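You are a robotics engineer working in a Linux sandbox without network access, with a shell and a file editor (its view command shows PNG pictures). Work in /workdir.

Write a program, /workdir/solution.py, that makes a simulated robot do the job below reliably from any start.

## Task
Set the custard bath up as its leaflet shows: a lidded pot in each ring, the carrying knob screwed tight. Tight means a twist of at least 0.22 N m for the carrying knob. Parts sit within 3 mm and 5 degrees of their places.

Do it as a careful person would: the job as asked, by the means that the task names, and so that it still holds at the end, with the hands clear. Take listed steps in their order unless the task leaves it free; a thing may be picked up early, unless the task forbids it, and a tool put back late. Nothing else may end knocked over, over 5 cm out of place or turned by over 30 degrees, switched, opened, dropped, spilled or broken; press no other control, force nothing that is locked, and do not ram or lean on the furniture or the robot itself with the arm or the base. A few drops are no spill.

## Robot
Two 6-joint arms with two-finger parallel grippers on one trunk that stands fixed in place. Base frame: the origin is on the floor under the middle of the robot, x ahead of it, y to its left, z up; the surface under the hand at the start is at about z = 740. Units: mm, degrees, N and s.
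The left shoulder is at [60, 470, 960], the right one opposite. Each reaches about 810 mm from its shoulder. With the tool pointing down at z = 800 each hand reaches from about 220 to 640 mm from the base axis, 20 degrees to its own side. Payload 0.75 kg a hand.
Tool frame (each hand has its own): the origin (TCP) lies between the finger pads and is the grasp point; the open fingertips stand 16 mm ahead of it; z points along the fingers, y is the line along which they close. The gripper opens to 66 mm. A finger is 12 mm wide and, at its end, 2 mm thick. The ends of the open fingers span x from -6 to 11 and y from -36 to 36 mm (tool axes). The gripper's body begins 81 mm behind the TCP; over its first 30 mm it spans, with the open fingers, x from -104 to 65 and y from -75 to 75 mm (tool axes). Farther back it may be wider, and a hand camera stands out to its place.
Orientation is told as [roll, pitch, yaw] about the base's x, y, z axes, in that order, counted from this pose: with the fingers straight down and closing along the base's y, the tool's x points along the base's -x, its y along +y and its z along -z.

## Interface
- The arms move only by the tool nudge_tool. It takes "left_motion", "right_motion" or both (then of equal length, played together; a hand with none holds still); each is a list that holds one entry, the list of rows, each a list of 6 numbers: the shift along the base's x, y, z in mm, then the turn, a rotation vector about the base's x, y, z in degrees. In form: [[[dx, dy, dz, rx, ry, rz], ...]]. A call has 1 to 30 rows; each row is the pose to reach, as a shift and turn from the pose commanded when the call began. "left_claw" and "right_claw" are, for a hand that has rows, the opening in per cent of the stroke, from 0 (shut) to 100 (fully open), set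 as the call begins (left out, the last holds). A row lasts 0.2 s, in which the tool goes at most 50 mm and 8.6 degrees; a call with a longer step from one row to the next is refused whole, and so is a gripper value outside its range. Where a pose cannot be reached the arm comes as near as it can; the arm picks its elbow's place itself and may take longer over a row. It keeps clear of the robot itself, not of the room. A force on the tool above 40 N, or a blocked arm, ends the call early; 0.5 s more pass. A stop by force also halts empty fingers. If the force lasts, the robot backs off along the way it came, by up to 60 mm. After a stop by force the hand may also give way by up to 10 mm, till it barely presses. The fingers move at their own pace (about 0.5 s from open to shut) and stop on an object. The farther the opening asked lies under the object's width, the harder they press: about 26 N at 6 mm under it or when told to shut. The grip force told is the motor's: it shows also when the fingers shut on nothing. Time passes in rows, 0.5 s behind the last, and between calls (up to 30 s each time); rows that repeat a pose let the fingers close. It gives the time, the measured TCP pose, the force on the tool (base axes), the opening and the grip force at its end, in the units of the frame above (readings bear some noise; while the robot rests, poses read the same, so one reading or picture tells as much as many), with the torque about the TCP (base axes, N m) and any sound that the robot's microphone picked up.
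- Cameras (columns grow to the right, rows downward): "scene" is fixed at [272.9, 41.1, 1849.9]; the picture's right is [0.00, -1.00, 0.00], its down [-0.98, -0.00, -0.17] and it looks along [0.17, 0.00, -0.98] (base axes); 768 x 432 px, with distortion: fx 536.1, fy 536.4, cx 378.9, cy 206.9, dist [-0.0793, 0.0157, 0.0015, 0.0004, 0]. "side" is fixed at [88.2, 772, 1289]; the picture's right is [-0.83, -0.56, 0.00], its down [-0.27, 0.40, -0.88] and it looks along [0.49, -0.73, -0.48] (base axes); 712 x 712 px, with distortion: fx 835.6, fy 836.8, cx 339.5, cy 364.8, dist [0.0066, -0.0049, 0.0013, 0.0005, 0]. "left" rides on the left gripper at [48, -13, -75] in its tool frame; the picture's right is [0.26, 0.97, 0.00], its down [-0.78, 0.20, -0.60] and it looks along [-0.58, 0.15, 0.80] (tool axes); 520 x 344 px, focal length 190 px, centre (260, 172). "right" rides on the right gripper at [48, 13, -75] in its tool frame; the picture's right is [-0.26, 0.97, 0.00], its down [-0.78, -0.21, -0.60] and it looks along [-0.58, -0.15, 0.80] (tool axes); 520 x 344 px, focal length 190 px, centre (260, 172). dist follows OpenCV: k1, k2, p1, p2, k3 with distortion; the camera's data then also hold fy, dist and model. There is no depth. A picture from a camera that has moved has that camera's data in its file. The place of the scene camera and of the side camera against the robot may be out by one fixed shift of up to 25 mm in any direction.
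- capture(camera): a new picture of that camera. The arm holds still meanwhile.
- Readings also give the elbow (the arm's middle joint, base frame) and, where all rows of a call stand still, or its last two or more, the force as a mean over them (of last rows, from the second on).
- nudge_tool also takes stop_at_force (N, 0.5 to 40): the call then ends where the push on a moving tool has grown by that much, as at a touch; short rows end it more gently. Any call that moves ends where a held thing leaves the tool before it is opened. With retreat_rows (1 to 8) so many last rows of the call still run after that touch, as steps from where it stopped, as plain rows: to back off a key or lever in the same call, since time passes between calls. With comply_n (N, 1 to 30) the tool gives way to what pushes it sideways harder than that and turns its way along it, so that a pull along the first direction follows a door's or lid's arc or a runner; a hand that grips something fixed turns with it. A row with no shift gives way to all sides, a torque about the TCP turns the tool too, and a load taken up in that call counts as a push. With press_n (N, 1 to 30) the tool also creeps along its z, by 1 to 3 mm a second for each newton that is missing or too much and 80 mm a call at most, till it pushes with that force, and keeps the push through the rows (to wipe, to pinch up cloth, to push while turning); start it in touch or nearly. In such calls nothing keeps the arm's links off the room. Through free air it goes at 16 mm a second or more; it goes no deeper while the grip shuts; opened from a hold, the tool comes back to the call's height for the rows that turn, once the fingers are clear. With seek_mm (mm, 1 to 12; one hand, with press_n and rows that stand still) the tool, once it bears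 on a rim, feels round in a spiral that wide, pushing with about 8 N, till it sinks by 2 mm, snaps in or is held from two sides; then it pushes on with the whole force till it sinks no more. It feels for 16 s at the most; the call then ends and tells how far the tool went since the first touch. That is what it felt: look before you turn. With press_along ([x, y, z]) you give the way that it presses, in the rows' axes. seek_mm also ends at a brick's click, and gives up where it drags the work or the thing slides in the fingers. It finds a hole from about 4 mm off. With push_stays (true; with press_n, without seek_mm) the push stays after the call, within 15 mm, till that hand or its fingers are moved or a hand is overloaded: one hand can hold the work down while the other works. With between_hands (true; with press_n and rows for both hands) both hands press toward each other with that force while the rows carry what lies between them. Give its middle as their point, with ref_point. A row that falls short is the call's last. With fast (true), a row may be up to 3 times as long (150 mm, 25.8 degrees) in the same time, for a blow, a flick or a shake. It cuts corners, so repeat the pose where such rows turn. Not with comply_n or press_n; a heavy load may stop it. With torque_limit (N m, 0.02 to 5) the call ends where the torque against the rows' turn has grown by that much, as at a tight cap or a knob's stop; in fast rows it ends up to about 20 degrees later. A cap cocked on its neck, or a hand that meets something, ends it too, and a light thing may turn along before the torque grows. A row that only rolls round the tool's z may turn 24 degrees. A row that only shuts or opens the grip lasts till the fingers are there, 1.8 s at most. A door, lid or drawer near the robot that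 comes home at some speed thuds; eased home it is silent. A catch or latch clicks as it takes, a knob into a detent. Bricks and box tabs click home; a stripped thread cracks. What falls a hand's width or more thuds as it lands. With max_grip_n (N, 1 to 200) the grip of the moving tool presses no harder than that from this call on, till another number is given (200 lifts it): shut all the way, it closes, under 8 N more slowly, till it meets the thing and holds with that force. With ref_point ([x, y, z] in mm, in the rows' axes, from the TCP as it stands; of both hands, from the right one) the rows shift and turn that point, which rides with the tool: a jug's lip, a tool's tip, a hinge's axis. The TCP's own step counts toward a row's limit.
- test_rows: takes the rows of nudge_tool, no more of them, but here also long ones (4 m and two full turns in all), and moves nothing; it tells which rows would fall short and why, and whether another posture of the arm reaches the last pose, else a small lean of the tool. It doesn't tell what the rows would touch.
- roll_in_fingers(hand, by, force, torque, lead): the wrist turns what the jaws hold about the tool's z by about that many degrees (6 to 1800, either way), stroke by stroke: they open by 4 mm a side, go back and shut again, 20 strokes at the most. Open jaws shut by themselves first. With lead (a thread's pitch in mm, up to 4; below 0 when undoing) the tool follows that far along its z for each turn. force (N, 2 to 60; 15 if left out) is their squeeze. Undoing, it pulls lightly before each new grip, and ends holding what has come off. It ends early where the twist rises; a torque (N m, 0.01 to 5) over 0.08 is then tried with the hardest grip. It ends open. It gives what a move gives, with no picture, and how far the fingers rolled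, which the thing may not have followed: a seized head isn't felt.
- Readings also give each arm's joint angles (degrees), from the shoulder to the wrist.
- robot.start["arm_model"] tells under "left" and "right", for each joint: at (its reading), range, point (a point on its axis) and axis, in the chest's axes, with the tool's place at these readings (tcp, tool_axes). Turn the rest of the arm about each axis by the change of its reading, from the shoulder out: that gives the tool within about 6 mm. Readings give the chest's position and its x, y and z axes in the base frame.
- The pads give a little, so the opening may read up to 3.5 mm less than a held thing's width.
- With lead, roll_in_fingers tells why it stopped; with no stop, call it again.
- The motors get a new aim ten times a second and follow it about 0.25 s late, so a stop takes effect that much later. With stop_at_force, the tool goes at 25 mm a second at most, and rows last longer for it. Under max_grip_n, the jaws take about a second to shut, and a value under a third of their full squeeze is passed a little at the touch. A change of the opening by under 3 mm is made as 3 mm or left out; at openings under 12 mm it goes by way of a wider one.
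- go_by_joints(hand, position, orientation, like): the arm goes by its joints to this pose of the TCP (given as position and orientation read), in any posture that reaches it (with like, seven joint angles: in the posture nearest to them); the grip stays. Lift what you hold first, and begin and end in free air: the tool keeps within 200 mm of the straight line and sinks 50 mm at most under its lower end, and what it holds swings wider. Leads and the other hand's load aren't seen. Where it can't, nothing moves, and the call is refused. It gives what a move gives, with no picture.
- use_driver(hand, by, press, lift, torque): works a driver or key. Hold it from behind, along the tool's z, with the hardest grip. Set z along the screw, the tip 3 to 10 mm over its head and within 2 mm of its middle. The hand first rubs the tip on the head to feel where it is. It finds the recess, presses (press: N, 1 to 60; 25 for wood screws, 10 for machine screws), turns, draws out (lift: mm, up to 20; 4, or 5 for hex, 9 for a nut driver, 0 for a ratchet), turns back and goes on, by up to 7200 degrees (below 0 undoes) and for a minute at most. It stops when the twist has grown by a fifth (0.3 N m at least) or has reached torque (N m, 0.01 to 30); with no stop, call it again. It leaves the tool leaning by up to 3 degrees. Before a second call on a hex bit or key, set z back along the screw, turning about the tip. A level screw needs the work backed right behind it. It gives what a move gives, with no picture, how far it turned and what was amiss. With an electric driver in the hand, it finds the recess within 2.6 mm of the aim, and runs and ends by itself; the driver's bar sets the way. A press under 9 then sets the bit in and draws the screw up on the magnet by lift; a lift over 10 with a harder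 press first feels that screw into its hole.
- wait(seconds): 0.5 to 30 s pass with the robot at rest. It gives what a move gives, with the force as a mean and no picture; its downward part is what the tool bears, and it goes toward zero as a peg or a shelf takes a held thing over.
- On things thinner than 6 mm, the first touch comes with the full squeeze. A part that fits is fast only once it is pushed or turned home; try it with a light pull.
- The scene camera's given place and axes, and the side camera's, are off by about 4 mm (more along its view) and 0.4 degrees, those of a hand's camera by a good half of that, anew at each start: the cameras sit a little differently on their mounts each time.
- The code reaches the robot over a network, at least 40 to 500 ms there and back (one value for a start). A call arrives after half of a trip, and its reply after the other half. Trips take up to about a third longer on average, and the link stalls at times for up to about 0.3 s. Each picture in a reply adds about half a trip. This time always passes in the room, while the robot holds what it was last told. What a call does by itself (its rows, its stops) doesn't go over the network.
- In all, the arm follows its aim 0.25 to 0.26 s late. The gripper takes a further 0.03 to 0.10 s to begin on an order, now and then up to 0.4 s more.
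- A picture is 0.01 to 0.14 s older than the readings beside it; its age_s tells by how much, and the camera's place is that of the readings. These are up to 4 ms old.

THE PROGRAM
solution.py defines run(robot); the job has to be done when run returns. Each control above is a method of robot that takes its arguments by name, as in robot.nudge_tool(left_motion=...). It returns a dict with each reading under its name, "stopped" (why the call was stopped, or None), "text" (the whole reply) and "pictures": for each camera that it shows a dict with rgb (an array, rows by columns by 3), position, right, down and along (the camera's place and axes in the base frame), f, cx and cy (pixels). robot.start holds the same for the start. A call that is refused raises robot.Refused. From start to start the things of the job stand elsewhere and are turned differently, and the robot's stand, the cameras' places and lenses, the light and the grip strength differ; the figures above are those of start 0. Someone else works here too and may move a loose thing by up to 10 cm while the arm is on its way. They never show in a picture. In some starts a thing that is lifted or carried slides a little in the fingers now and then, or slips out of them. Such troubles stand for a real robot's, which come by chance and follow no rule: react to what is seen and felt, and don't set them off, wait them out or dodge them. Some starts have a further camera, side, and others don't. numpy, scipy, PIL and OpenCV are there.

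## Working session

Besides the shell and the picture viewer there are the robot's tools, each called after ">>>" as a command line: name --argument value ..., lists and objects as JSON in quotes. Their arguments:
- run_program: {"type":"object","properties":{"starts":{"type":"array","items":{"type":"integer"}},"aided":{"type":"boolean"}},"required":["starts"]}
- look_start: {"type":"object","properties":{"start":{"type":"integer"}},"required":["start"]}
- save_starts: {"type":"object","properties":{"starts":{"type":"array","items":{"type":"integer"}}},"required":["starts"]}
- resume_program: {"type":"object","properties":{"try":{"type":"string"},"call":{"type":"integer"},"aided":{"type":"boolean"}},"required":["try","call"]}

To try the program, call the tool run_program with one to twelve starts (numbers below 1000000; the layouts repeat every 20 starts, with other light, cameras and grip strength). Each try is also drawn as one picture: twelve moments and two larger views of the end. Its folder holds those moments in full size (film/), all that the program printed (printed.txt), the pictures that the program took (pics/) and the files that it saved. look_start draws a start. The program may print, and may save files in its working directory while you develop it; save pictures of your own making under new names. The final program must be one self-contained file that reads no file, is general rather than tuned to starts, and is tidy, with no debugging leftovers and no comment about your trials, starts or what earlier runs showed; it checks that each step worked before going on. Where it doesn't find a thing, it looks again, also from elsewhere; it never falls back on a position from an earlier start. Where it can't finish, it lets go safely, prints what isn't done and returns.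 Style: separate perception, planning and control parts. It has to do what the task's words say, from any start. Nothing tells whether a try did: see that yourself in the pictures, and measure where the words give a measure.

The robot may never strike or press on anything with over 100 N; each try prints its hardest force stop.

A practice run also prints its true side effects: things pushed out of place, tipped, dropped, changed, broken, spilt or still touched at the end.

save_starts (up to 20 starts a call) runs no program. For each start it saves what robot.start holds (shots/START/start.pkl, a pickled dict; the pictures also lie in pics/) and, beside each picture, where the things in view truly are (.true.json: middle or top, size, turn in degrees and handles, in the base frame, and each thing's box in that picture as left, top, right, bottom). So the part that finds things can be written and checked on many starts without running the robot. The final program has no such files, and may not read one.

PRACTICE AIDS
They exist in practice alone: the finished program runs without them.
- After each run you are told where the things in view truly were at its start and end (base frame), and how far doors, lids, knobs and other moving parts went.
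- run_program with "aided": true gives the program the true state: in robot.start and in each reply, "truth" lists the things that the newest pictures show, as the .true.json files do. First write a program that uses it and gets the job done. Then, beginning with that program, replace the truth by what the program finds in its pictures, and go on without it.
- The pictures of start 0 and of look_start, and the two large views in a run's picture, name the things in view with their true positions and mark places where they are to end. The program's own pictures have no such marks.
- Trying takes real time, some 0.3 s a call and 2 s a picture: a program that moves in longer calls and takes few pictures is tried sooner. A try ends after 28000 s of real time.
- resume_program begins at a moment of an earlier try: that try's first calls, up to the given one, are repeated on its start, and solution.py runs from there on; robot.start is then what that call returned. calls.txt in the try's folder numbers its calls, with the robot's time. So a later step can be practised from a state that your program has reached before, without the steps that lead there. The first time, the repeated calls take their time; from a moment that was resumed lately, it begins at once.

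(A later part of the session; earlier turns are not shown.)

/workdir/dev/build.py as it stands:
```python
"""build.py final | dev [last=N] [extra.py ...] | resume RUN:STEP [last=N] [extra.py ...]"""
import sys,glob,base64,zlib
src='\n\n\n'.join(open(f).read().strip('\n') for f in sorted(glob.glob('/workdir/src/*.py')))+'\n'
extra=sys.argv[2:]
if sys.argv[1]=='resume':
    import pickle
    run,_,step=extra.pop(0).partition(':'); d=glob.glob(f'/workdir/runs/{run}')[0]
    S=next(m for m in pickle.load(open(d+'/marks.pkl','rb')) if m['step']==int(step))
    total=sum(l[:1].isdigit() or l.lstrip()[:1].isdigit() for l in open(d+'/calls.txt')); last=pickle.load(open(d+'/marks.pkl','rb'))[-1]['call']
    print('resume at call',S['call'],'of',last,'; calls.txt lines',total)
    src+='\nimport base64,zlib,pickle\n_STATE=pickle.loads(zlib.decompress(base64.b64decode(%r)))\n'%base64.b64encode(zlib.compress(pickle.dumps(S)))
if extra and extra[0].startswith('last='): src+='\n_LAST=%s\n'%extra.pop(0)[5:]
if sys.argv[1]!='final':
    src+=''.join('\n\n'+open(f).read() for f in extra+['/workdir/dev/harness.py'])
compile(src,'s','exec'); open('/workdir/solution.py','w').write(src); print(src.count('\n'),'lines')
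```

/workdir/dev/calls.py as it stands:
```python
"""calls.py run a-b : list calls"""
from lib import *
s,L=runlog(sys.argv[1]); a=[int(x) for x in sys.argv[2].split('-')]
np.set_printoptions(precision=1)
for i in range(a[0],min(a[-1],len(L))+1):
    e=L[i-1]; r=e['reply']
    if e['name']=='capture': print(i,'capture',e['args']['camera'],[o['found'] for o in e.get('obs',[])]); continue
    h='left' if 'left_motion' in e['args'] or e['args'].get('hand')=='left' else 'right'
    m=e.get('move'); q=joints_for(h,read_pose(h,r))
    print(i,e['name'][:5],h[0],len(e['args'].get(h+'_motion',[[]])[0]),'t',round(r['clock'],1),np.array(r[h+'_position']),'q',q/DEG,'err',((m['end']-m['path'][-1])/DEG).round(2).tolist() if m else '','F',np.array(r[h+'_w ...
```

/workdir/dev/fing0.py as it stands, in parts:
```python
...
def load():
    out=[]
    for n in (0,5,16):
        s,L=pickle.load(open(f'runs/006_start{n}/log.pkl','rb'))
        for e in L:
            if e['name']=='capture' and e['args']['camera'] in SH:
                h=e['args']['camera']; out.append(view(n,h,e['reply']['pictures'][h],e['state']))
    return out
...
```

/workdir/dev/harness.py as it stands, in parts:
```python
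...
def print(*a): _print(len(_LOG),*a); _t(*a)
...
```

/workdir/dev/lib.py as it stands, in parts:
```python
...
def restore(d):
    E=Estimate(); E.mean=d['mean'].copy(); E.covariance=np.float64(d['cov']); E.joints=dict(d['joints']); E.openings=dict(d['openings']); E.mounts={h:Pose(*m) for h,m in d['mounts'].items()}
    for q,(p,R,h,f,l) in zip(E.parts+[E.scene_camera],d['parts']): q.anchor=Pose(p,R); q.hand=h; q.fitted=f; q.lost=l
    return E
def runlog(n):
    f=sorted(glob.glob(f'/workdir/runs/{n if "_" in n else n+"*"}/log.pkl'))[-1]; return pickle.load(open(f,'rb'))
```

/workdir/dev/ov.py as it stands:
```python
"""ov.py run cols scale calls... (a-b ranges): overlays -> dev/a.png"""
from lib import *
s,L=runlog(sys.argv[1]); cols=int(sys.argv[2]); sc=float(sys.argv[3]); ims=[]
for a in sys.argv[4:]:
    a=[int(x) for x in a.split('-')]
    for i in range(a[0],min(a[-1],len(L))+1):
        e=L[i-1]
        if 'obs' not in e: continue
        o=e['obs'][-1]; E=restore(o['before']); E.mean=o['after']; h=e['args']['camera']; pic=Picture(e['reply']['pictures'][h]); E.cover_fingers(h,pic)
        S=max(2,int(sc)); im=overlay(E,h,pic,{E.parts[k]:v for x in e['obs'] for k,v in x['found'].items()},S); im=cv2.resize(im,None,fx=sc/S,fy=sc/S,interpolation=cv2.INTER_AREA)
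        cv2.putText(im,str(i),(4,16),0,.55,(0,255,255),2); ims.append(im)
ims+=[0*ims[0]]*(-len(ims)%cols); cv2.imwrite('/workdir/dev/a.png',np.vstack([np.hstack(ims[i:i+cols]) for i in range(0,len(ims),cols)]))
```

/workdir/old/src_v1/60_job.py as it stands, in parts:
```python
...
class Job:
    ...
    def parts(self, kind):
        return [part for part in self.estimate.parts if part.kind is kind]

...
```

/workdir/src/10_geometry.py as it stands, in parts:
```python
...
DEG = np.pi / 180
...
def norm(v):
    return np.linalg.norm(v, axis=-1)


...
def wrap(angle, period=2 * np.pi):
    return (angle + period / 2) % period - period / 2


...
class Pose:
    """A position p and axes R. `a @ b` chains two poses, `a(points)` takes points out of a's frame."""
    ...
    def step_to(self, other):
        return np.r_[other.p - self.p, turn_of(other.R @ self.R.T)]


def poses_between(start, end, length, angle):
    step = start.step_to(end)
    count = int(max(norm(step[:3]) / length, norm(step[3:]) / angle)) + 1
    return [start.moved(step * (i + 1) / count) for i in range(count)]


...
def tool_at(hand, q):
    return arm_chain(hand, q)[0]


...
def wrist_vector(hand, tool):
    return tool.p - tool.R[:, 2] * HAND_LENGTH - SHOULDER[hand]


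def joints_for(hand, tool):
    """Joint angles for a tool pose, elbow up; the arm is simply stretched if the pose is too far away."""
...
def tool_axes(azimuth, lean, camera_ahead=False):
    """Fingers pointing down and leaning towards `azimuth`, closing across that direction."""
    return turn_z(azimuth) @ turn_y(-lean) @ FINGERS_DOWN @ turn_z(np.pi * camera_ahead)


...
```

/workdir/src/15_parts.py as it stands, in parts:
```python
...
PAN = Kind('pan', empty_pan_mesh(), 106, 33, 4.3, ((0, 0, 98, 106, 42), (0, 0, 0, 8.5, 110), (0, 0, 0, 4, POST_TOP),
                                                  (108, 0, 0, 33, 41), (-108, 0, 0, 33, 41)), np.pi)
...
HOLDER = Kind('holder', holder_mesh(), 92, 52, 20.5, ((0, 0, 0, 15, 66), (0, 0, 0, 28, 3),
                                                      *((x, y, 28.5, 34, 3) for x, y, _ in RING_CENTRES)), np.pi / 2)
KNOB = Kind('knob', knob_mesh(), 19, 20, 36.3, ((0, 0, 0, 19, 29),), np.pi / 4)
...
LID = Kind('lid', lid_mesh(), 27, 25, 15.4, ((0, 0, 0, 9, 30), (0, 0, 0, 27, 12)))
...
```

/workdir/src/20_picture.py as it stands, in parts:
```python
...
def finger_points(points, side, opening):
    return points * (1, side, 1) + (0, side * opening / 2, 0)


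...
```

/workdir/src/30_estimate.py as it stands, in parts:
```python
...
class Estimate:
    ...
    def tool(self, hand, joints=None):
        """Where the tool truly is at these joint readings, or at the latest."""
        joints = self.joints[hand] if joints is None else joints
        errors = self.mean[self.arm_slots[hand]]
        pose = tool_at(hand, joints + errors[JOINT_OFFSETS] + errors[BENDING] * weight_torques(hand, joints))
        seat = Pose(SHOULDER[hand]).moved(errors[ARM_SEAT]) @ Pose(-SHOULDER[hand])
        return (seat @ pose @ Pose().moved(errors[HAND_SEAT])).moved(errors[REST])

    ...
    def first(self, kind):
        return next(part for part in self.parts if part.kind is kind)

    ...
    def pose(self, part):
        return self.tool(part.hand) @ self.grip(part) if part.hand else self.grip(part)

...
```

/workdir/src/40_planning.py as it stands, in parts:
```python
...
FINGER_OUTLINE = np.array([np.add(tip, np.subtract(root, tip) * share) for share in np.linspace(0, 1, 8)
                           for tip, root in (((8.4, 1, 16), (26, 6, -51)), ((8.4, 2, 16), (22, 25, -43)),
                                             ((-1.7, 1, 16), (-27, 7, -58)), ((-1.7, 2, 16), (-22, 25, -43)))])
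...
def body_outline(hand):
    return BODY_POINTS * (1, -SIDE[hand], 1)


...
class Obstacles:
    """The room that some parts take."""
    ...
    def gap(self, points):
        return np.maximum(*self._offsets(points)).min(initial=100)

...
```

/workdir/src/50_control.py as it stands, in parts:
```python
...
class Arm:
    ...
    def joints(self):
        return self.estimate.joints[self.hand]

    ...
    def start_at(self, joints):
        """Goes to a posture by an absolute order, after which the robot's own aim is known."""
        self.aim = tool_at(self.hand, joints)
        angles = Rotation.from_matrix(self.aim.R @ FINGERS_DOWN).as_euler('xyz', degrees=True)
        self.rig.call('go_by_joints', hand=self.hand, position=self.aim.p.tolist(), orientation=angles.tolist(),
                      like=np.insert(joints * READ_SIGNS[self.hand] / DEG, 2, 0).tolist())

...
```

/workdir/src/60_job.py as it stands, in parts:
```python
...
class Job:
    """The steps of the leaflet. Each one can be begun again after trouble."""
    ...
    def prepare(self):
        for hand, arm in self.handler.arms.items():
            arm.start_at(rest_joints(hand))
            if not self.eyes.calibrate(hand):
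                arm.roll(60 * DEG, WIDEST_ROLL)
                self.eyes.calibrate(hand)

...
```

View /workdir/runs/018_start11/film.png

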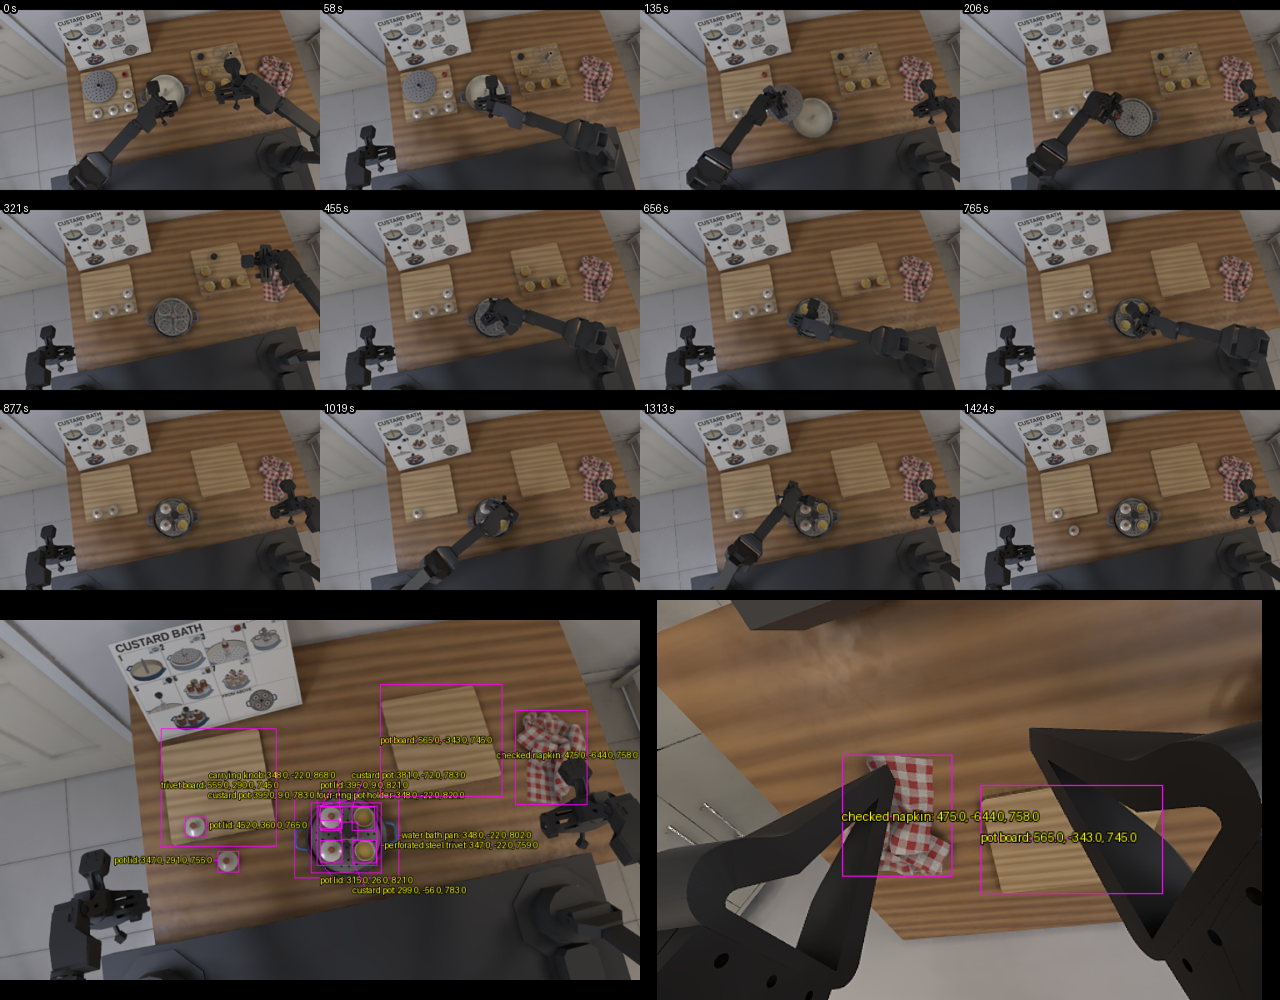

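```bash
cd /workdir/dev && cat > gaps.py <<'EOF'
from lib import *
import os
for f in sorted(glob.glob(f'/workdir/runs/{sys.argv[1]}*/log.pkl')):
    s,L=pickle.load(open(f,'rb')); out=[]; last=None
    for i,e in enumerate(L[:-1]):
        m=e.get('move')
        if m and not m['free'] and m['held'] and m['held'][0] in('pot','lid') and 'obs' in L[i+1]:
            o=L[i+1]['obs'][-1]; E=restore(o['before']); E.mean=o['after']; h=m['hand']; T=E.tool(h); k=E.first(KNOB); O=Obstacles([(KNOB,E.pose(k))])
            gf=O.gap(T(np.concatenate([finger_points(np.concatenate([np.linspace(FINGER_OUTLINE[j],FINGER_OUTLINE[28+j],40) for j in range(4)]),sd,E.openings[h]) for sd in (1,-1)]))); gb=O.gap(T(body_outline(h)))
            if min(gf,gb)<9 and (last is None or i-last>10): out.append(f"{i+1}:{m['held'][0]} f{gf:.1f} b{gb:.1f} ln{np.arccos(-T.R[2,2])/DEG:.0f} q5 {E.joints[h][5]/DEG:.0f} r{norm(wrist_vector(h,tool_at(h,E.joints[h]))):.0f}")
            last=i
    print(f.split('/')[-2],' | '.join(out[:4]))
    tr=[e['reply']['truth'] for e in L if e['name']=='capture' and e['args']['camera']=='scene'][-1]
EOF
python gaps.py 018; python gaps.py 017; python - <<'EOF'
from lib import *
s,L=runlog('018_start11')
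tr=[e['reply']['truth'] for e in L if e['name']=='capture' and e['args']['camera']=='scene'][-1]
print(str(tr)[:900])
EOF
```

```text
018_start10 293:pot f5.4 b11.1 ln6 q5 -150 r565 | 459:lid f0.7 b28.0 ln15 q5 162 r575
018_start11 291:pot f16.4 b7.2 ln5 q5 -151 r572 | 466:lid f-0.4 b31.2 ln16 q5 157 r580 | 521:lid f0.2 b31.9 ln16 q5 155 r580 | 576:lid f0.0 b31.8 ln16 q5 156 r579
018_start13 582:lid f0.5 b32.2 ln16 q5 -156 r581
018_start15 295:pot f10.1 b7.6 ln5 q5 -157 r568 | 457:lid f3.0 b27.9 ln15 q5 158 r568
018_start16 299:pot f8.6 b9.6 ln5 q5 -160 r569 | 464:lid f0.7 b28.3 ln15 q5 162 r565
018_start17 293:pot f10.3 b8.0 ln5 q5 -161 r563 | 460:lid f-0.2 b28.3 ln15 q5 158 r570
018_start18 290:pot f12.4 b6.6 ln5 q5 -163 r565 | 468:lid f1.8 b28.5 ln16 q5 155 r572
018_start19 291:pot f11.2 b7.0 ln5 q5 -160 r567 | 455:lid f1.5 b27.2 ln15 q5 157 r566
017_start1 439:lid f-0.7 b27.9 ln15 q5 156 r569
017_start2 298:pot f5.1 b7.6 ln5 q5 -148 r569 | 464:lid f1.4 b27.0 ln15 q5 157 r572
017_start3 288:pot f11.7 b7.9 ln5 q5 -160 r562
017_start4 280:pot f11.2 b7.5 ln5 q5 -158 r564 | 448:lid f3.1 b29.4 ln15 q5 157 r570
017_start6 295:pot f11.6 b7.6 ln5 q5 -160 r561 | 463:lid f-1.0 b23.5 ln21 q5 147 r566
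017_start7 274:pot f6.7 b7.3 ln5 q5 -149 r567 | 481:lid f1.6 b28.5 ln16 q5 153 r573
017_start8 286:pot f19.0 b5.8 ln5 q5 -153 r560 | 481:lid f0.0 b28.8 ln16 q5 154 r577
017_start9 285:pot f6.5 b5.4 ln5 q5 -150 r569 | 462:lid f0.7 b27.6 ln15 q5 160 r566
[{'name': 'water bath pan', 'centre': [348.0, -22.0, 802.0], 'size': [270.0, 212.0, 124.0], 'yaw': -98.0, 'tilt': 0, 'foot_top_z': [740.0, 863.0]}, {'name': 'perforated steel trivet', 'centre': [348.0, -22.0, 759.0], 'size': [182.0, 182.0, 27.0], 'yaw': -140.0, 'tilt': 0, 'foot_top_z': [745.0, 772.0]}, {'name': 'spacer sleeve', 'centre': [348.0, -22.0, 780.0], 'size': [29.0, 29.0, 15.0], 'yaw': -169.0, 'tilt': 0, 'foot_top_z': [772.0, 787.0]}, {'name': 'four-ring pot holder', 'centre': [348.0, -22.0, 820.0], 'size': [150.0, 150.0, 66.0], 'yaw': -11.0, 'tilt': 0, 'foot_top_z': [787.0, 853.0]}, {'name': 'custard pot', 'centre': [315.0, 27.0, 783.0], 'size': [52.0, 52.0, 58.0], 'yaw': -151.0, 'tilt': 0, 'foot_top_z': [754.0, 812.0]}, {'name': 'pot lid', 'centre': [315.0, 26.0, 821.0], 'size': [54.0, 54.0, 30.0], 'yaw': -120.0, 'tilt': 0, 'foot_top_z': [806.0, 836.0]}, {'name': 'custard pot'
```

```bash
cd /workdir
cat > dev/x_body.py <<'EOF'
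def _steps_body(self):
    def go():
        import re,pickle
        self.prepare(); arm=self.handler.arms['right']; R=self.eyes.robot._r; out=[]
        arm.start_at(joints_for('right',Pose((380,-150,900),tool_axes(0,0))))
        for y,z in ((-80,781),(-80,760),(-80,820),(-200,781),(0,781)):
          for az in (0,90):
            for ahead in (False,True):
              for lean in (-20,0,10,25):
                if (y,z)!=(-80,781) and lean not in(0,25): continue
                A=tool_axes(az*DEG,lean*DEG,ahead)
                P=[Pose((380,-150,900),tool_axes(az*DEG*.5+(ahead*(80 if az==0 else -90))*DEG,0)),Pose((340,y,z),A),Pose((120,y,z),A)]
                rows=[(arm.aim.step_to(p)/np.repeat([1,DEG],3)).tolist() for p in P[:2]+poses_between(P[1],P[2],8.1,1)]
                t=R.test_rows(right_motion=[rows])['text']; out.append((y,z,az,ahead,lean,t))
        _print(out[0][-1][:900]); pickle.dump(out,open('body.pkl','wb'))
    yield 'body',go
Job.steps=_steps_body
EOF
python dev/build.py dev dev/x_body.py
```

```text
2255 lines
```

>>> run_program --starts '[0]' --aided true

```text
start 0: the program ran to its end; ended at 25 s after 53 calls; force stops 0; side effects: none; picture: runs/019_start0/film.png
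truly, at the start (base frame, mm): water bath pan middle [546.0, -28.0, 802.0], turned -86.0 degrees; perforated steel trivet middle [584.0, 329.0, 764.0], turned -98.0 degrees; spacer sleeve middle [601.0, 181.0, 757.0], turned -98.0 degrees; four-ring pot holder middle [610.0, -385.0, 783.0], turned -90.0 degrees; custard pot middle [540.0, -230.0, 779.0], turned -90.0 degrees; pot lid middle [494.0, 195.0, 765.0], turned -98.0 degrees; custard pot middle [455.0, -230.0, 779.0], turned -90.0 degrees; pot lid middle [420.0, 210.0, 765.0], turned -98.0 degrees; custard pot middle [455.0, -315.0, 779.0], turned -90.0 degrees; pot lid middle [431.0, 294.0, 765.0], turned -98.0 degrees; custard pot middle [455.0, -400.0, 779.0], turned -90.0 degrees; pot lid middle [443.0, 378.0, 765.0], turned -98.0 degrees; carrying knob middle [640.0, -235.0, 764.0], turned -90.0 degrees; pot board middle [555.0, -330.0, 745.0], turned -90.0 degrees; trivet board middle [536.0, 295.0, 745.0], turned -98.0 degrees
truly, at the end (base frame, mm): water bath pan middle [546.0, -28.0, 802.0], turned -86.0 degrees; perforated steel trivet middle [584.0, 329.0, 764.0], turned -98.0 degrees; spacer sleeve middle [601.0, 181.0, 757.0], turned -98.0 degrees; four-ring pot holder middle [610.0, -385.0, 783.0], turned -90.0 degrees; custard pot middle [540.0, -230.0, 779.0], turned -90.0 degrees; pot lid middle [494.0, 195.0, 765.0], turned -98.0 degrees; custard pot middle [455.0, -230.0, 779.0], turned -90.0 degrees; pot lid middle [420.0, 210.0, 765.0], turned -98.0 degrees; custard pot middle [455.0, -315.0, 779.0], turned -90.0 degrees; pot lid middle [431.0, 294.0, 765.0], turned -98.0 degrees; custard pot middle [455.0, -400.0, 779.0], turned -90.0 degrees; pot lid middle [443.0, 378.0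, 765.0], turned -98.0 degrees; carrying knob middle [640.0, -235.0, 764.0], turned -90.0 degrees; pot board middle [555.0, -330.0, 745.0], turned -90.0 degrees; trivet board middle [536.0, 295.0, 745.0], turned -98.0 degrees
right hand would fall short: row 22, 23, 24, 25, 26, 27, 28, 29, 30 (row 22: the arm would meet the robot's body; short by 9.0 mm and 0.0 degrees; no clear posture reaches the last pose from here)
5 pics 2 clock 8 real s 27 cpu 1
```

```bash
cd /workdir/dev && cat > t5.py <<'EOF'
from lib import *
import re
out=pickle.load(open('/workdir/runs/019_start0/body.pkl','rb')); D=[]
for y,z,az,ahead,lean,t in out:
    m=re.search(r"row (\d+): the arm would meet the robot's body; short by ([\d.]+)",t)
    if not m: print(y,z,az,ahead,lean,t[60:200]); continue
    x=340-(int(m[1])-2)*220/28+float(m[2]); T=Pose((x,y,z),tool_axes(az*DEG,lean*DEG,ahead)); D.append(T)
    b=T(body_outline('right'))
    print(y,z,az,int(ahead),lean,'x %.0f'%x,'row',m[1],'gap %.0f'%np.maximum(b[:,0]-180,b[:,2]-835).min(),end=' | ')
pickle.dump([(T.p,T.R) for T in D],open('cache/body.pkl','wb'))
EOF
python t5.py
```

```text
-80 781 0 0 -20 x 192 row 22 gap 28 | -80 781 0 0 0 x 206 row 20 gap 15 | -80 781 0 0 10 x 214 row 19 gap 4 | -80 781 0 0 25 x 271 row 12 gap -5 | -80 781 0 True -20  11, 12, 13, 14, 15, 16, 17, 18, 19, 20, 21, 22, 23, 24, 25, 26, 27, 28, 29, 30 (row 2: joint 6 at its end (1 is at the shoulder); short by 
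-80 781 0 True 0  11, 12, 13, 14, 15, 16, 17, 18, 19, 20, 21, 22, 23, 24, 25, 26, 27, 28, 29, 30 (row 2: joint 6 at its end (1 is at the shoulder); short by 
-80 781 0 True 10  11, 12, 13, 14, 15, 16, 17, 18, 19, 20, 21, 22, 23, 24, 25, 26, 27, 28, 29, 30 (row 2: joint 6 at its end (1 is at the shoulder); short by 
-80 781 0 True 25  11, 12, 13, 14, 15, 16, 17, 18, 19, 20, 21, 22, 23, 24, 25, 26, 27, 28, 29, 30 (row 2: joint 6 at its end (1 is at the shoulder); short by 
-80 781 90 0 -20 x 238 row 16 gap 13 | -80 781 90 0 0 x 238 row 16 gap 27 | -80 781 90 0 10 x 238 row 16 gap 22 | -80 781 90 0 25 x 239 row 16 gap 9 | -80 781 90 1 -20 x 238 row 16 gap 14 | -80 781 90 1 0 x 238 row 16 gap 27 | -80 781 90 1 10 x 238 row 16 gap 21 | -80 781 90 1 25 x 238 row 16 gap 8 | -80 760 0 0 0 x 237 row 16 gap 0 | -80 760 0 0 25 x 271 row 12 gap -5 | -80 760 0 True 0  11, 12, 13, 14, 15, 16, 17, 18, 19, 20, 21, 22, 23, 24, 25, 26, 27, 28, 29, 30 (row 2: joint 6 at its end (1 is at the shoulder); short by 
-80 760 0 True 25  11, 12, 13, 14, 15, 16, 17, 18, 19, 20, 21, 22, 23, 24, 25, 26, 27, 28, 29, 30 (row 2: joint 6 at its end (1 is at the shoulder); short by 
-80 760 90 0 0 x 254 row 14 gap 6 | -80 760 90 0 25 x 254 row 14 gap -1 | -80 760 90 1 0 x 254 row 14 gap 6 | -80 760 90 1 25 x 254 row 14 gap -1 | -80 820 0 0 0 x 193 row 22 gap 54 | -80 820 0 0 25 x 203 row 20 gap 23 | -80 820 0 True 0  11, 12, 13, 14, 15, 16, 17, 18, 19, 20, 21, 22, 23, 24, 25, 26, 27, 28, 29, 30 (row 2: joint 6 at its end (1 is at the shoulder); short by 
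-80 820 0 True 25  11, 12, 13, 14, 15, 16, 17, 18, 19, 20, 21, 22, 23, 24, 25, 26, 27, 28, 29, 30 (row 2: joint 6 at its end (1 is at the shoulder); short by 
-80 820 90 0 0 x 226 row 17 gap 54 | -80 820 90 0 25 x 231 row 17 gap 28 | -80 820 90 1 0 x 226 row 17 gap 54 | -80 820 90 1 25 x 231 row 17 gap 28 | -200 781 0 0 0 x 206 row 20 gap 15 | -200 781 0 0 25 x 271 row 12 gap -5 | -200 781 0 True 0  11, 12, 13, 14, 15, 16, 17, 18, 19, 20, 21, 22, 23, 24, 25, 26, 27, 28, 29, 30 (row 2: joint 6 at its end (1 is at the shoulder); short by 
-200 781 0 True 25  11, 12, 13, 14, 15, 16, 17, 18, 19, 20, 21, 22, 23, 24, 25, 26, 27, 28, 29, 30 (row 2: joint 6 at its end (1 is at the shoulder); short by 
-200 781 90 0 0 x 238 row 16 gap 27 | -200 781 90 0 25 x 239 row 16 gap 9 | -200 781 90 1 0 x 238 row 16 gap 27 | -200 781 90 1 25 x 238 row 16 gap 8 | 0 781 0 0 0 x 207 row 20 gap 15 | 0 781 0 0 25 x 271 row 12 gap -5 | 0 781 0 True 0  11, 12, 13, 14, 15, 16, 17, 18, 19, 20, 21, 22, 23, 24, 25, 26, 27, 28, 29, 30 (row 2: joint 6 at its end (1 is at the shoulder); short by 
0 781 0 True 25  11, 12, 13, 14, 15, 16, 17, 18, 19, 20, 21, 22, 23, 24, 25, 26, 27, 28, 29, 30 (row 2: joint 6 at its end (1 is at the shoulder); short by 
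0 781 90 0 0 x 238 row 16 gap 27 | 0 781 90 0 25 x 239 row 16 gap 9 | 0 781 90 1 0 x 238 row 16 gap 27 | 0 781 90 1 25 x 238 row 16 gap 8 | 
```

```bash
cd /workdir/dev; python calls.py 018_start10 541-560 | cut -c1-170 | grep nudge; python - <<'EOF'
from lib import *
s,L=runlog('018_start13')
for i in (607,614,620,623,629,636,639):
    e=L[i-1]
    if 'obs' not in e: continue
    o=e['obs'][-1]; E=restore(o['before']); E.mean=o['after']
    print(i,[(E.parts.index(p),E.pose(p).p.round().tolist(),'L'*p.lost+'F'*p.fitted) for p in E.parts if p.kind in(PAN,LID)],round(E.pose(E.parts[0]).yaw/DEG))
EOF
python ov.py 018_start13 3 1 607-639
```

```text
541 nudge r 6 t 956.1 [217.3 -34.2 782.4] q [ 75.9  35.3  95.  -18.2  48.1 -91.2] err [-0.04, -0.03, 0.06, 0.03, -0.05, -0.11] F [ 0.3 -0.7 -0.5] w 64.9 
542 nudge r 7 t 958.1 [228.8 -33.2 781.9] q [ 74.6  36.1  93.6 -18.1  48.7 -92.9] err [0.12, 0.28, -0.42, -0.03, 0.47, 0.01] F [ 0.4  3.3 -2.2] w 64.9 
543 nudge r 11 t 960.9 [264.1 -27.4 777.9] q [ 70.3  39.   88.6 -16.4  49.9 -99.7] err [1.6, 0.47, -0.13, 0.63, 0.41, 0.07] F [-7.5 -7.2 -2.7] w 65.1 
545 nudge r 11 t 964.2 [304.4 -25.  779. ] q [  65.9   41.4   83.6  -15.5   51.1 -105.9] err [2.56, 0.6, 0.15, 1.05, 0.33, -1.01] F [-8.2 -2.3 -4.3] w 65.3 
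547 nudge r 11 t 967.3 [358.6 -27.8 782.9] q [  60.4   44.4   76.8  -15.    53.  -110.4] err [2.13, 0.54, 0.05, 0.77, 0.19, -1.12] F [-6.  -1.9 -3.8] w 65.1 
549 nudge r 11 t 970.4 [406.5 -24.6 785.1] q [  55.9   49.2   66.8  -12.9   56.7 -117.6] err [2.51, 0.33, -0.27, 0.71, 0.36, -1.2] F [-3.1  8.3 -0.6] w 65.0 
551 nudge r 11 t 973.5 [451.5 -23.7 782.4] q [  52.1   55.7   54.4  -11.2   61.7 -123.6] err [3.04, -0.04, 0.23, 0.73, 0.06, -1.25] F [-15.1 -10.3  -1. ] w 65.3 
553 nudge r 4 t 975.2 [452.7 -22.3 780.7] q [  52.    56.8   52.5  -11.    63.  -123.7] err [3.95, 0.05, 0.05, 0.97, 0.51, -0.8] F [-10.6   0.5   1.1] w 65.3 
555 nudge r 4 t 976.9 [475.8 -39.1 781.4] q [  49.3   57.1   51.8  -11.2   62.8 -124.7] err [2.18, 0.18, -0.28, 0.89, 0.51, -1.34] F [-13.6  -9.3  -1.6] w 65.3 
557 nudge r 4 t 978.6 [460.7 -38.6 779.4] q [  50.6   55.    56.4  -11.8   60.7 -122.9] err [0.1, 0.43, -0.45, -0.04, 0.14, -0.04] F [-4.  -4.7 -2.6] w 64.9 
558 nudge r 8 t 980.9 [460.3 -39.7 856.1] q [  50.5   49.    52.8  -10.9   70.5 -125.2] err [-0.0, 0.38, -0.07, -0.2, 0.08, 0.18] F [ 0.3  1.3 -3. ] w 64.9 
560 nudge r 6 t 983.0 [459. -41. 907.] q [  50.5   46.2   48.2  -10.4   77.6 -127. ] err [0.0, -0.57, 0.91, -0.02, -0.42, -0.01] F [-1.7 -1.1 -2.3] w 64.9 
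607 [(0, [339.0, -26.0, 740.0], ''), (2, [453.0, 357.0, 750.0], ''), (3, [308.0, 22.0, 807.0], 'F'), (4, [386.0, 6.0, 806.0], 'F'), (5, [368.0, -79.0, 811.0], '')] 76
614 [(0, [338.0, -26.0, 740.0], ''), (2, [453.0, 357.0, 750.0], ''), (3, [308.0, 22.0, 807.0], 'F'), (4, [386.0, 6.0, 806.0], 'F'), (5, [372.0, -80.0, 825.0], '')] 76
623 [(0, [338.0, -26.0, 740.0], ''), (2, [453.0, 357.0, 750.0], ''), (3, [308.0, 23.0, 807.0], 'F'), (4, [386.0, 6.0, 806.0], 'F'), (5, [368.0, -80.0, 824.0], '')] 76
629 [(0, [338.0, -26.0, 740.0], ''), (2, [453.0, 357.0, 750.0], ''), (3, [308.0, 23.0, 807.0], 'F'), (4, [386.0, 6.0, 806.0], 'F'), (5, [368.0, -81.0, 824.0], '')] 76
639 [(0, [338.0, -25.0, 740.0], ''), (2, [453.0, 357.0, 750.0], ''), (3, [308.0, 23.0, 806.0], 'F'), (4, [386.0, 6.0, 806.0], 'F'), (5, [396.0, 14.0, 803.0], '')] 76
```

View /workdir/dev/a.png

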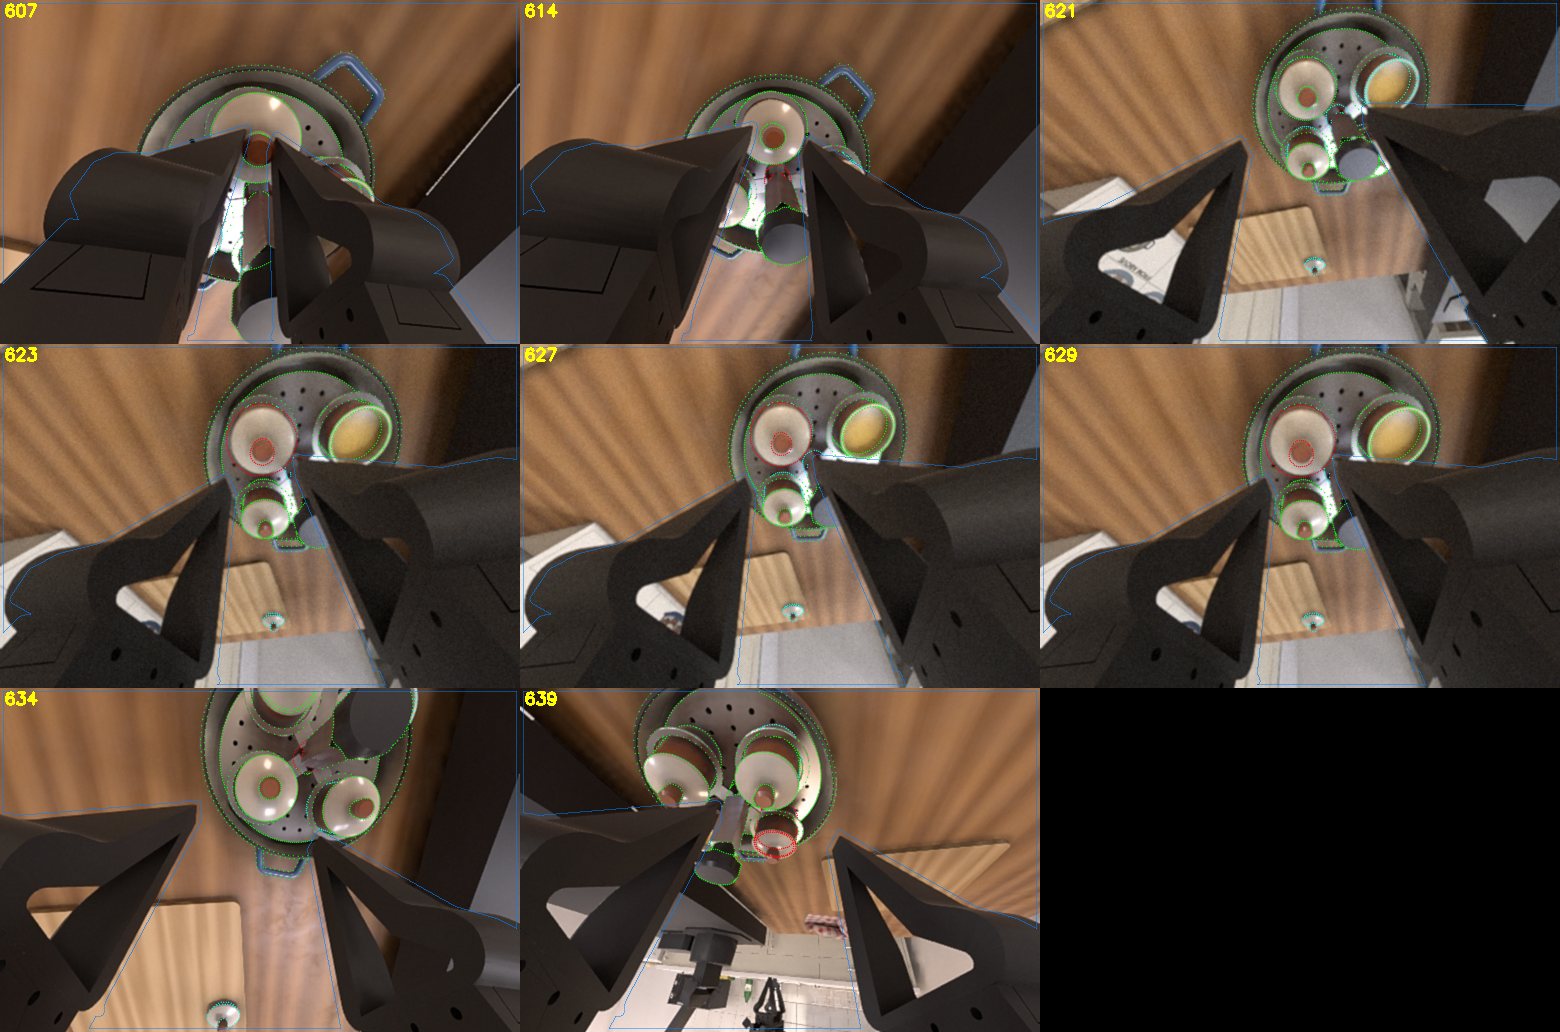

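```bash
cd /workdir/dev && cat > fin.py <<'EOF'
"""fin.py RUN: holder-vs-pan yaw, truth | estimate, at each scene picture from the holder on"""
from lib import *
for f in sorted(glob.glob(f'/workdir/runs/{sys.argv[1]}*/log.pkl')):
    s,L=pickle.load(open(f,'rb')); out=[]; E=None
    for i,e in enumerate(L):
        if 'obs' in e: last=e['obs'][-1]
        if e['name']=='capture' and e['args']['camera']=='scene' and i>100:
            E=restore(last['before']); E.mean=last['after']
            if not E.first(HOLDER).fitted: continue
            T={t['name']:t for t in e['reply']['truth']}
            try: out.append('%d|%.1f'%(wrap(T['four-ring pot holder']['yaw']-T['water bath pan']['yaw'],90),wrap(E.pose(E.first(HOLDER)).yaw-E.pose(E.first(PAN)).yaw,np.pi/2)/DEG))
            except KeyError: pass
    print(f.split('/')[-2],*out[:7])
EOF
python fin.py 018; python fin.py 017
```

```text
018_start10 -2|-1.2 0|-0.9 0|-0.9 0|-0.9 0|-0.9 0|-0.8 0|-0.8
018_start11 -4|-0.4 -4|-0.4 -3|-1.6 -3|-1.7 -3|-1.8 -3|-1.8 -3|-1.9
018_start13 0|-0.1 1|0.1 1|0.1 1|0.1 1|0.1 1|0.1 1|0.1
018_start15 0|0.1 1|0.4 1|0.3 1|0.3 1|0.2 1|0.2 1|0.3
018_start16 2|0.4 1|1.7 1|1.7 1|1.7 1|1.6 1|1.7 1|1.7
018_start17 0|-0.0 0|0.0 0|-0.1 0|-0.1 0|-0.1 0|-0.1 0|-0.1
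018_start18 0|0.1 0|0.0 0|-0.0 0|-0.1 0|-0.1 0|-0.0 0|-0.0
018_start19 0|-0.4 0|-0.2 0|-0.2 0|-0.2 0|-0.2 0|-0.2 0|-0.2
017_start1 0|-0.2 0|-0.2 0|-0.3 0|-0.2 0|-0.2 0|-0.2 0|-0.2
017_start2 1|0.1 1|0.1 1|0.0 1|0.0 1|0.0 1|0.1 1|0.1
017_start3 0|0.0 0|-0.1 0|-0.1 0|-0.1 0|-0.1 0|-0.1 0|-0.1
017_start4 0|-0.1 0|-0.1 0|-0.2 0|-0.2 0|-0.1 0|-0.1 0|-0.2
017_start6 0|0.3 0|0.2 0|0.2 0|0.2 0|0.2 0|0.3 0|0.3
017_start7 0|-1.2 0|-0.2 0|-0.1 0|-0.1 0|-0.2 0|-0.2 0|-0.1
017_start8 -2|-1.3 -2|-1.5 -2|-1.5 -2|-1.5 -2|-1.5 -2|-1.6 -2|-1.6
017_start9 0|0.3 0|0.3 0|0.3 0|0.3 0|0.3 0|0.3 0|0.3
```

```bash
cd /workdir/dev && python - <<'EOF'
from lib import *
s,L=runlog('018_start11')
for i,e in enumerate(L[:330]):
    if 'obs' in e and (122<i<148 or 190<i):
        o=e['obs'][-1]; E=restore(o['before']); E.mean=o['after']; T={t['name']:t for t in e['reply']['truth']}
        H,P=E.first(HOLDER),E.first(PAN); F={k:v for x in e['obs'] for k,v in x['found'].items()}
        if i>148 and F.get(12) is None: continue
        print(i+1,'pan %.1f±%.1f'%(wrap(E.pose(P).yaw/DEG,90),np.sqrt(E.covariance[P.slots[5],P.slots[5]])/DEG),wrap(T.get('water bath pan',{}).get('yaw',np.nan),90),F.get(0),'holder %.1f±%.1f'%(wrap(E.pose(H).yaw/DEG,90),np.sqrt(E.covariance[H.slots[5],H.slots[5]])/DEG),wrap(T.get('four-ring pot holder',{}).get('yaw',np.nan),90),F.get(12))
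EOF
python ov.py 018_start11 2 1.5 134-146
```

```text
125 pan -7.9±0.5 -7.0 None holder 2.9±0.6 0.0 True
129 pan -7.9±0.5 -7.0 None holder 2.8±1.6 0.0 True
132 pan -8.0±0.5 -7.0 True holder -7.9±0.6 -11.0 True
134 pan -8.0±0.5 -7.0 True holder -8.0±0.5 -11.0 True
142 pan -7.9±1.1 -7.0 True holder -8.2±0.6 -11.0 True
146 pan -7.7±0.6 -7.0 True holder -8.1±3.0 -11.0 True
194 pan -7.9±0.5 -7.0 True holder -8.7±1.1 -11.0 True
196 pan -7.8±0.5 -7.0 True holder -8.7±0.5 -11.0 True
198 pan -7.2±1.1 -7.0 True holder -8.3±1.1 -11.0 True
206 pan -7.1±1.6 -7.0 True holder -8.4±1.6 -11.0 True
215 pan -6.8±1.6 -7.0 True holder -8.2±1.6 -11.0 True
223 pan -6.9±1.6 -7.0 True holder -8.4±1.6 -11.0 True
231 pan -6.9±1.6 -7.0 True holder -8.4±1.6 -11.0 True
239 pan -7.5±1.6 -8.0 True holder -9.0±1.6 -11.0 True
247 pan -7.3±1.6 -8.0 True holder -8.9±1.6 -11.0 True
255 pan -7.2±1.6 -8.0 True holder -8.8±1.6 -11.0 True
267 pan -7.2±6.0 -8.0 True holder -8.8±6.0 -11.0 True
274 pan -7.8±0.7 -8.0 None holder -9.4±0.7 -11.0 False
285 pan -7.7±0.6 -8.0 True holder -9.4±0.6 -11.0 True
287 pan -7.7±0.4 -8.0 True holder -9.4±0.4 -11.0 True
292 pan -7.7±1.1 -8.0 True holder -9.3±1.1 -11.0 True
296 pan -7.7±0.4 -8.0 True holder -9.3±0.4 -11.0 True
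315 pan -7.6±0.4 -8.0 True holder -9.3±0.4 -11.0 True
317 pan -7.6±0.4 -8.0 True holder -9.4±0.4 -11.0 True
322 pan -7.6±1.1 -8.0 True holder -9.4±1.1 -11.0 True
326 pan -7.6±0.4 -8.0 True holder -9.4±0.4 -11.0 True
```

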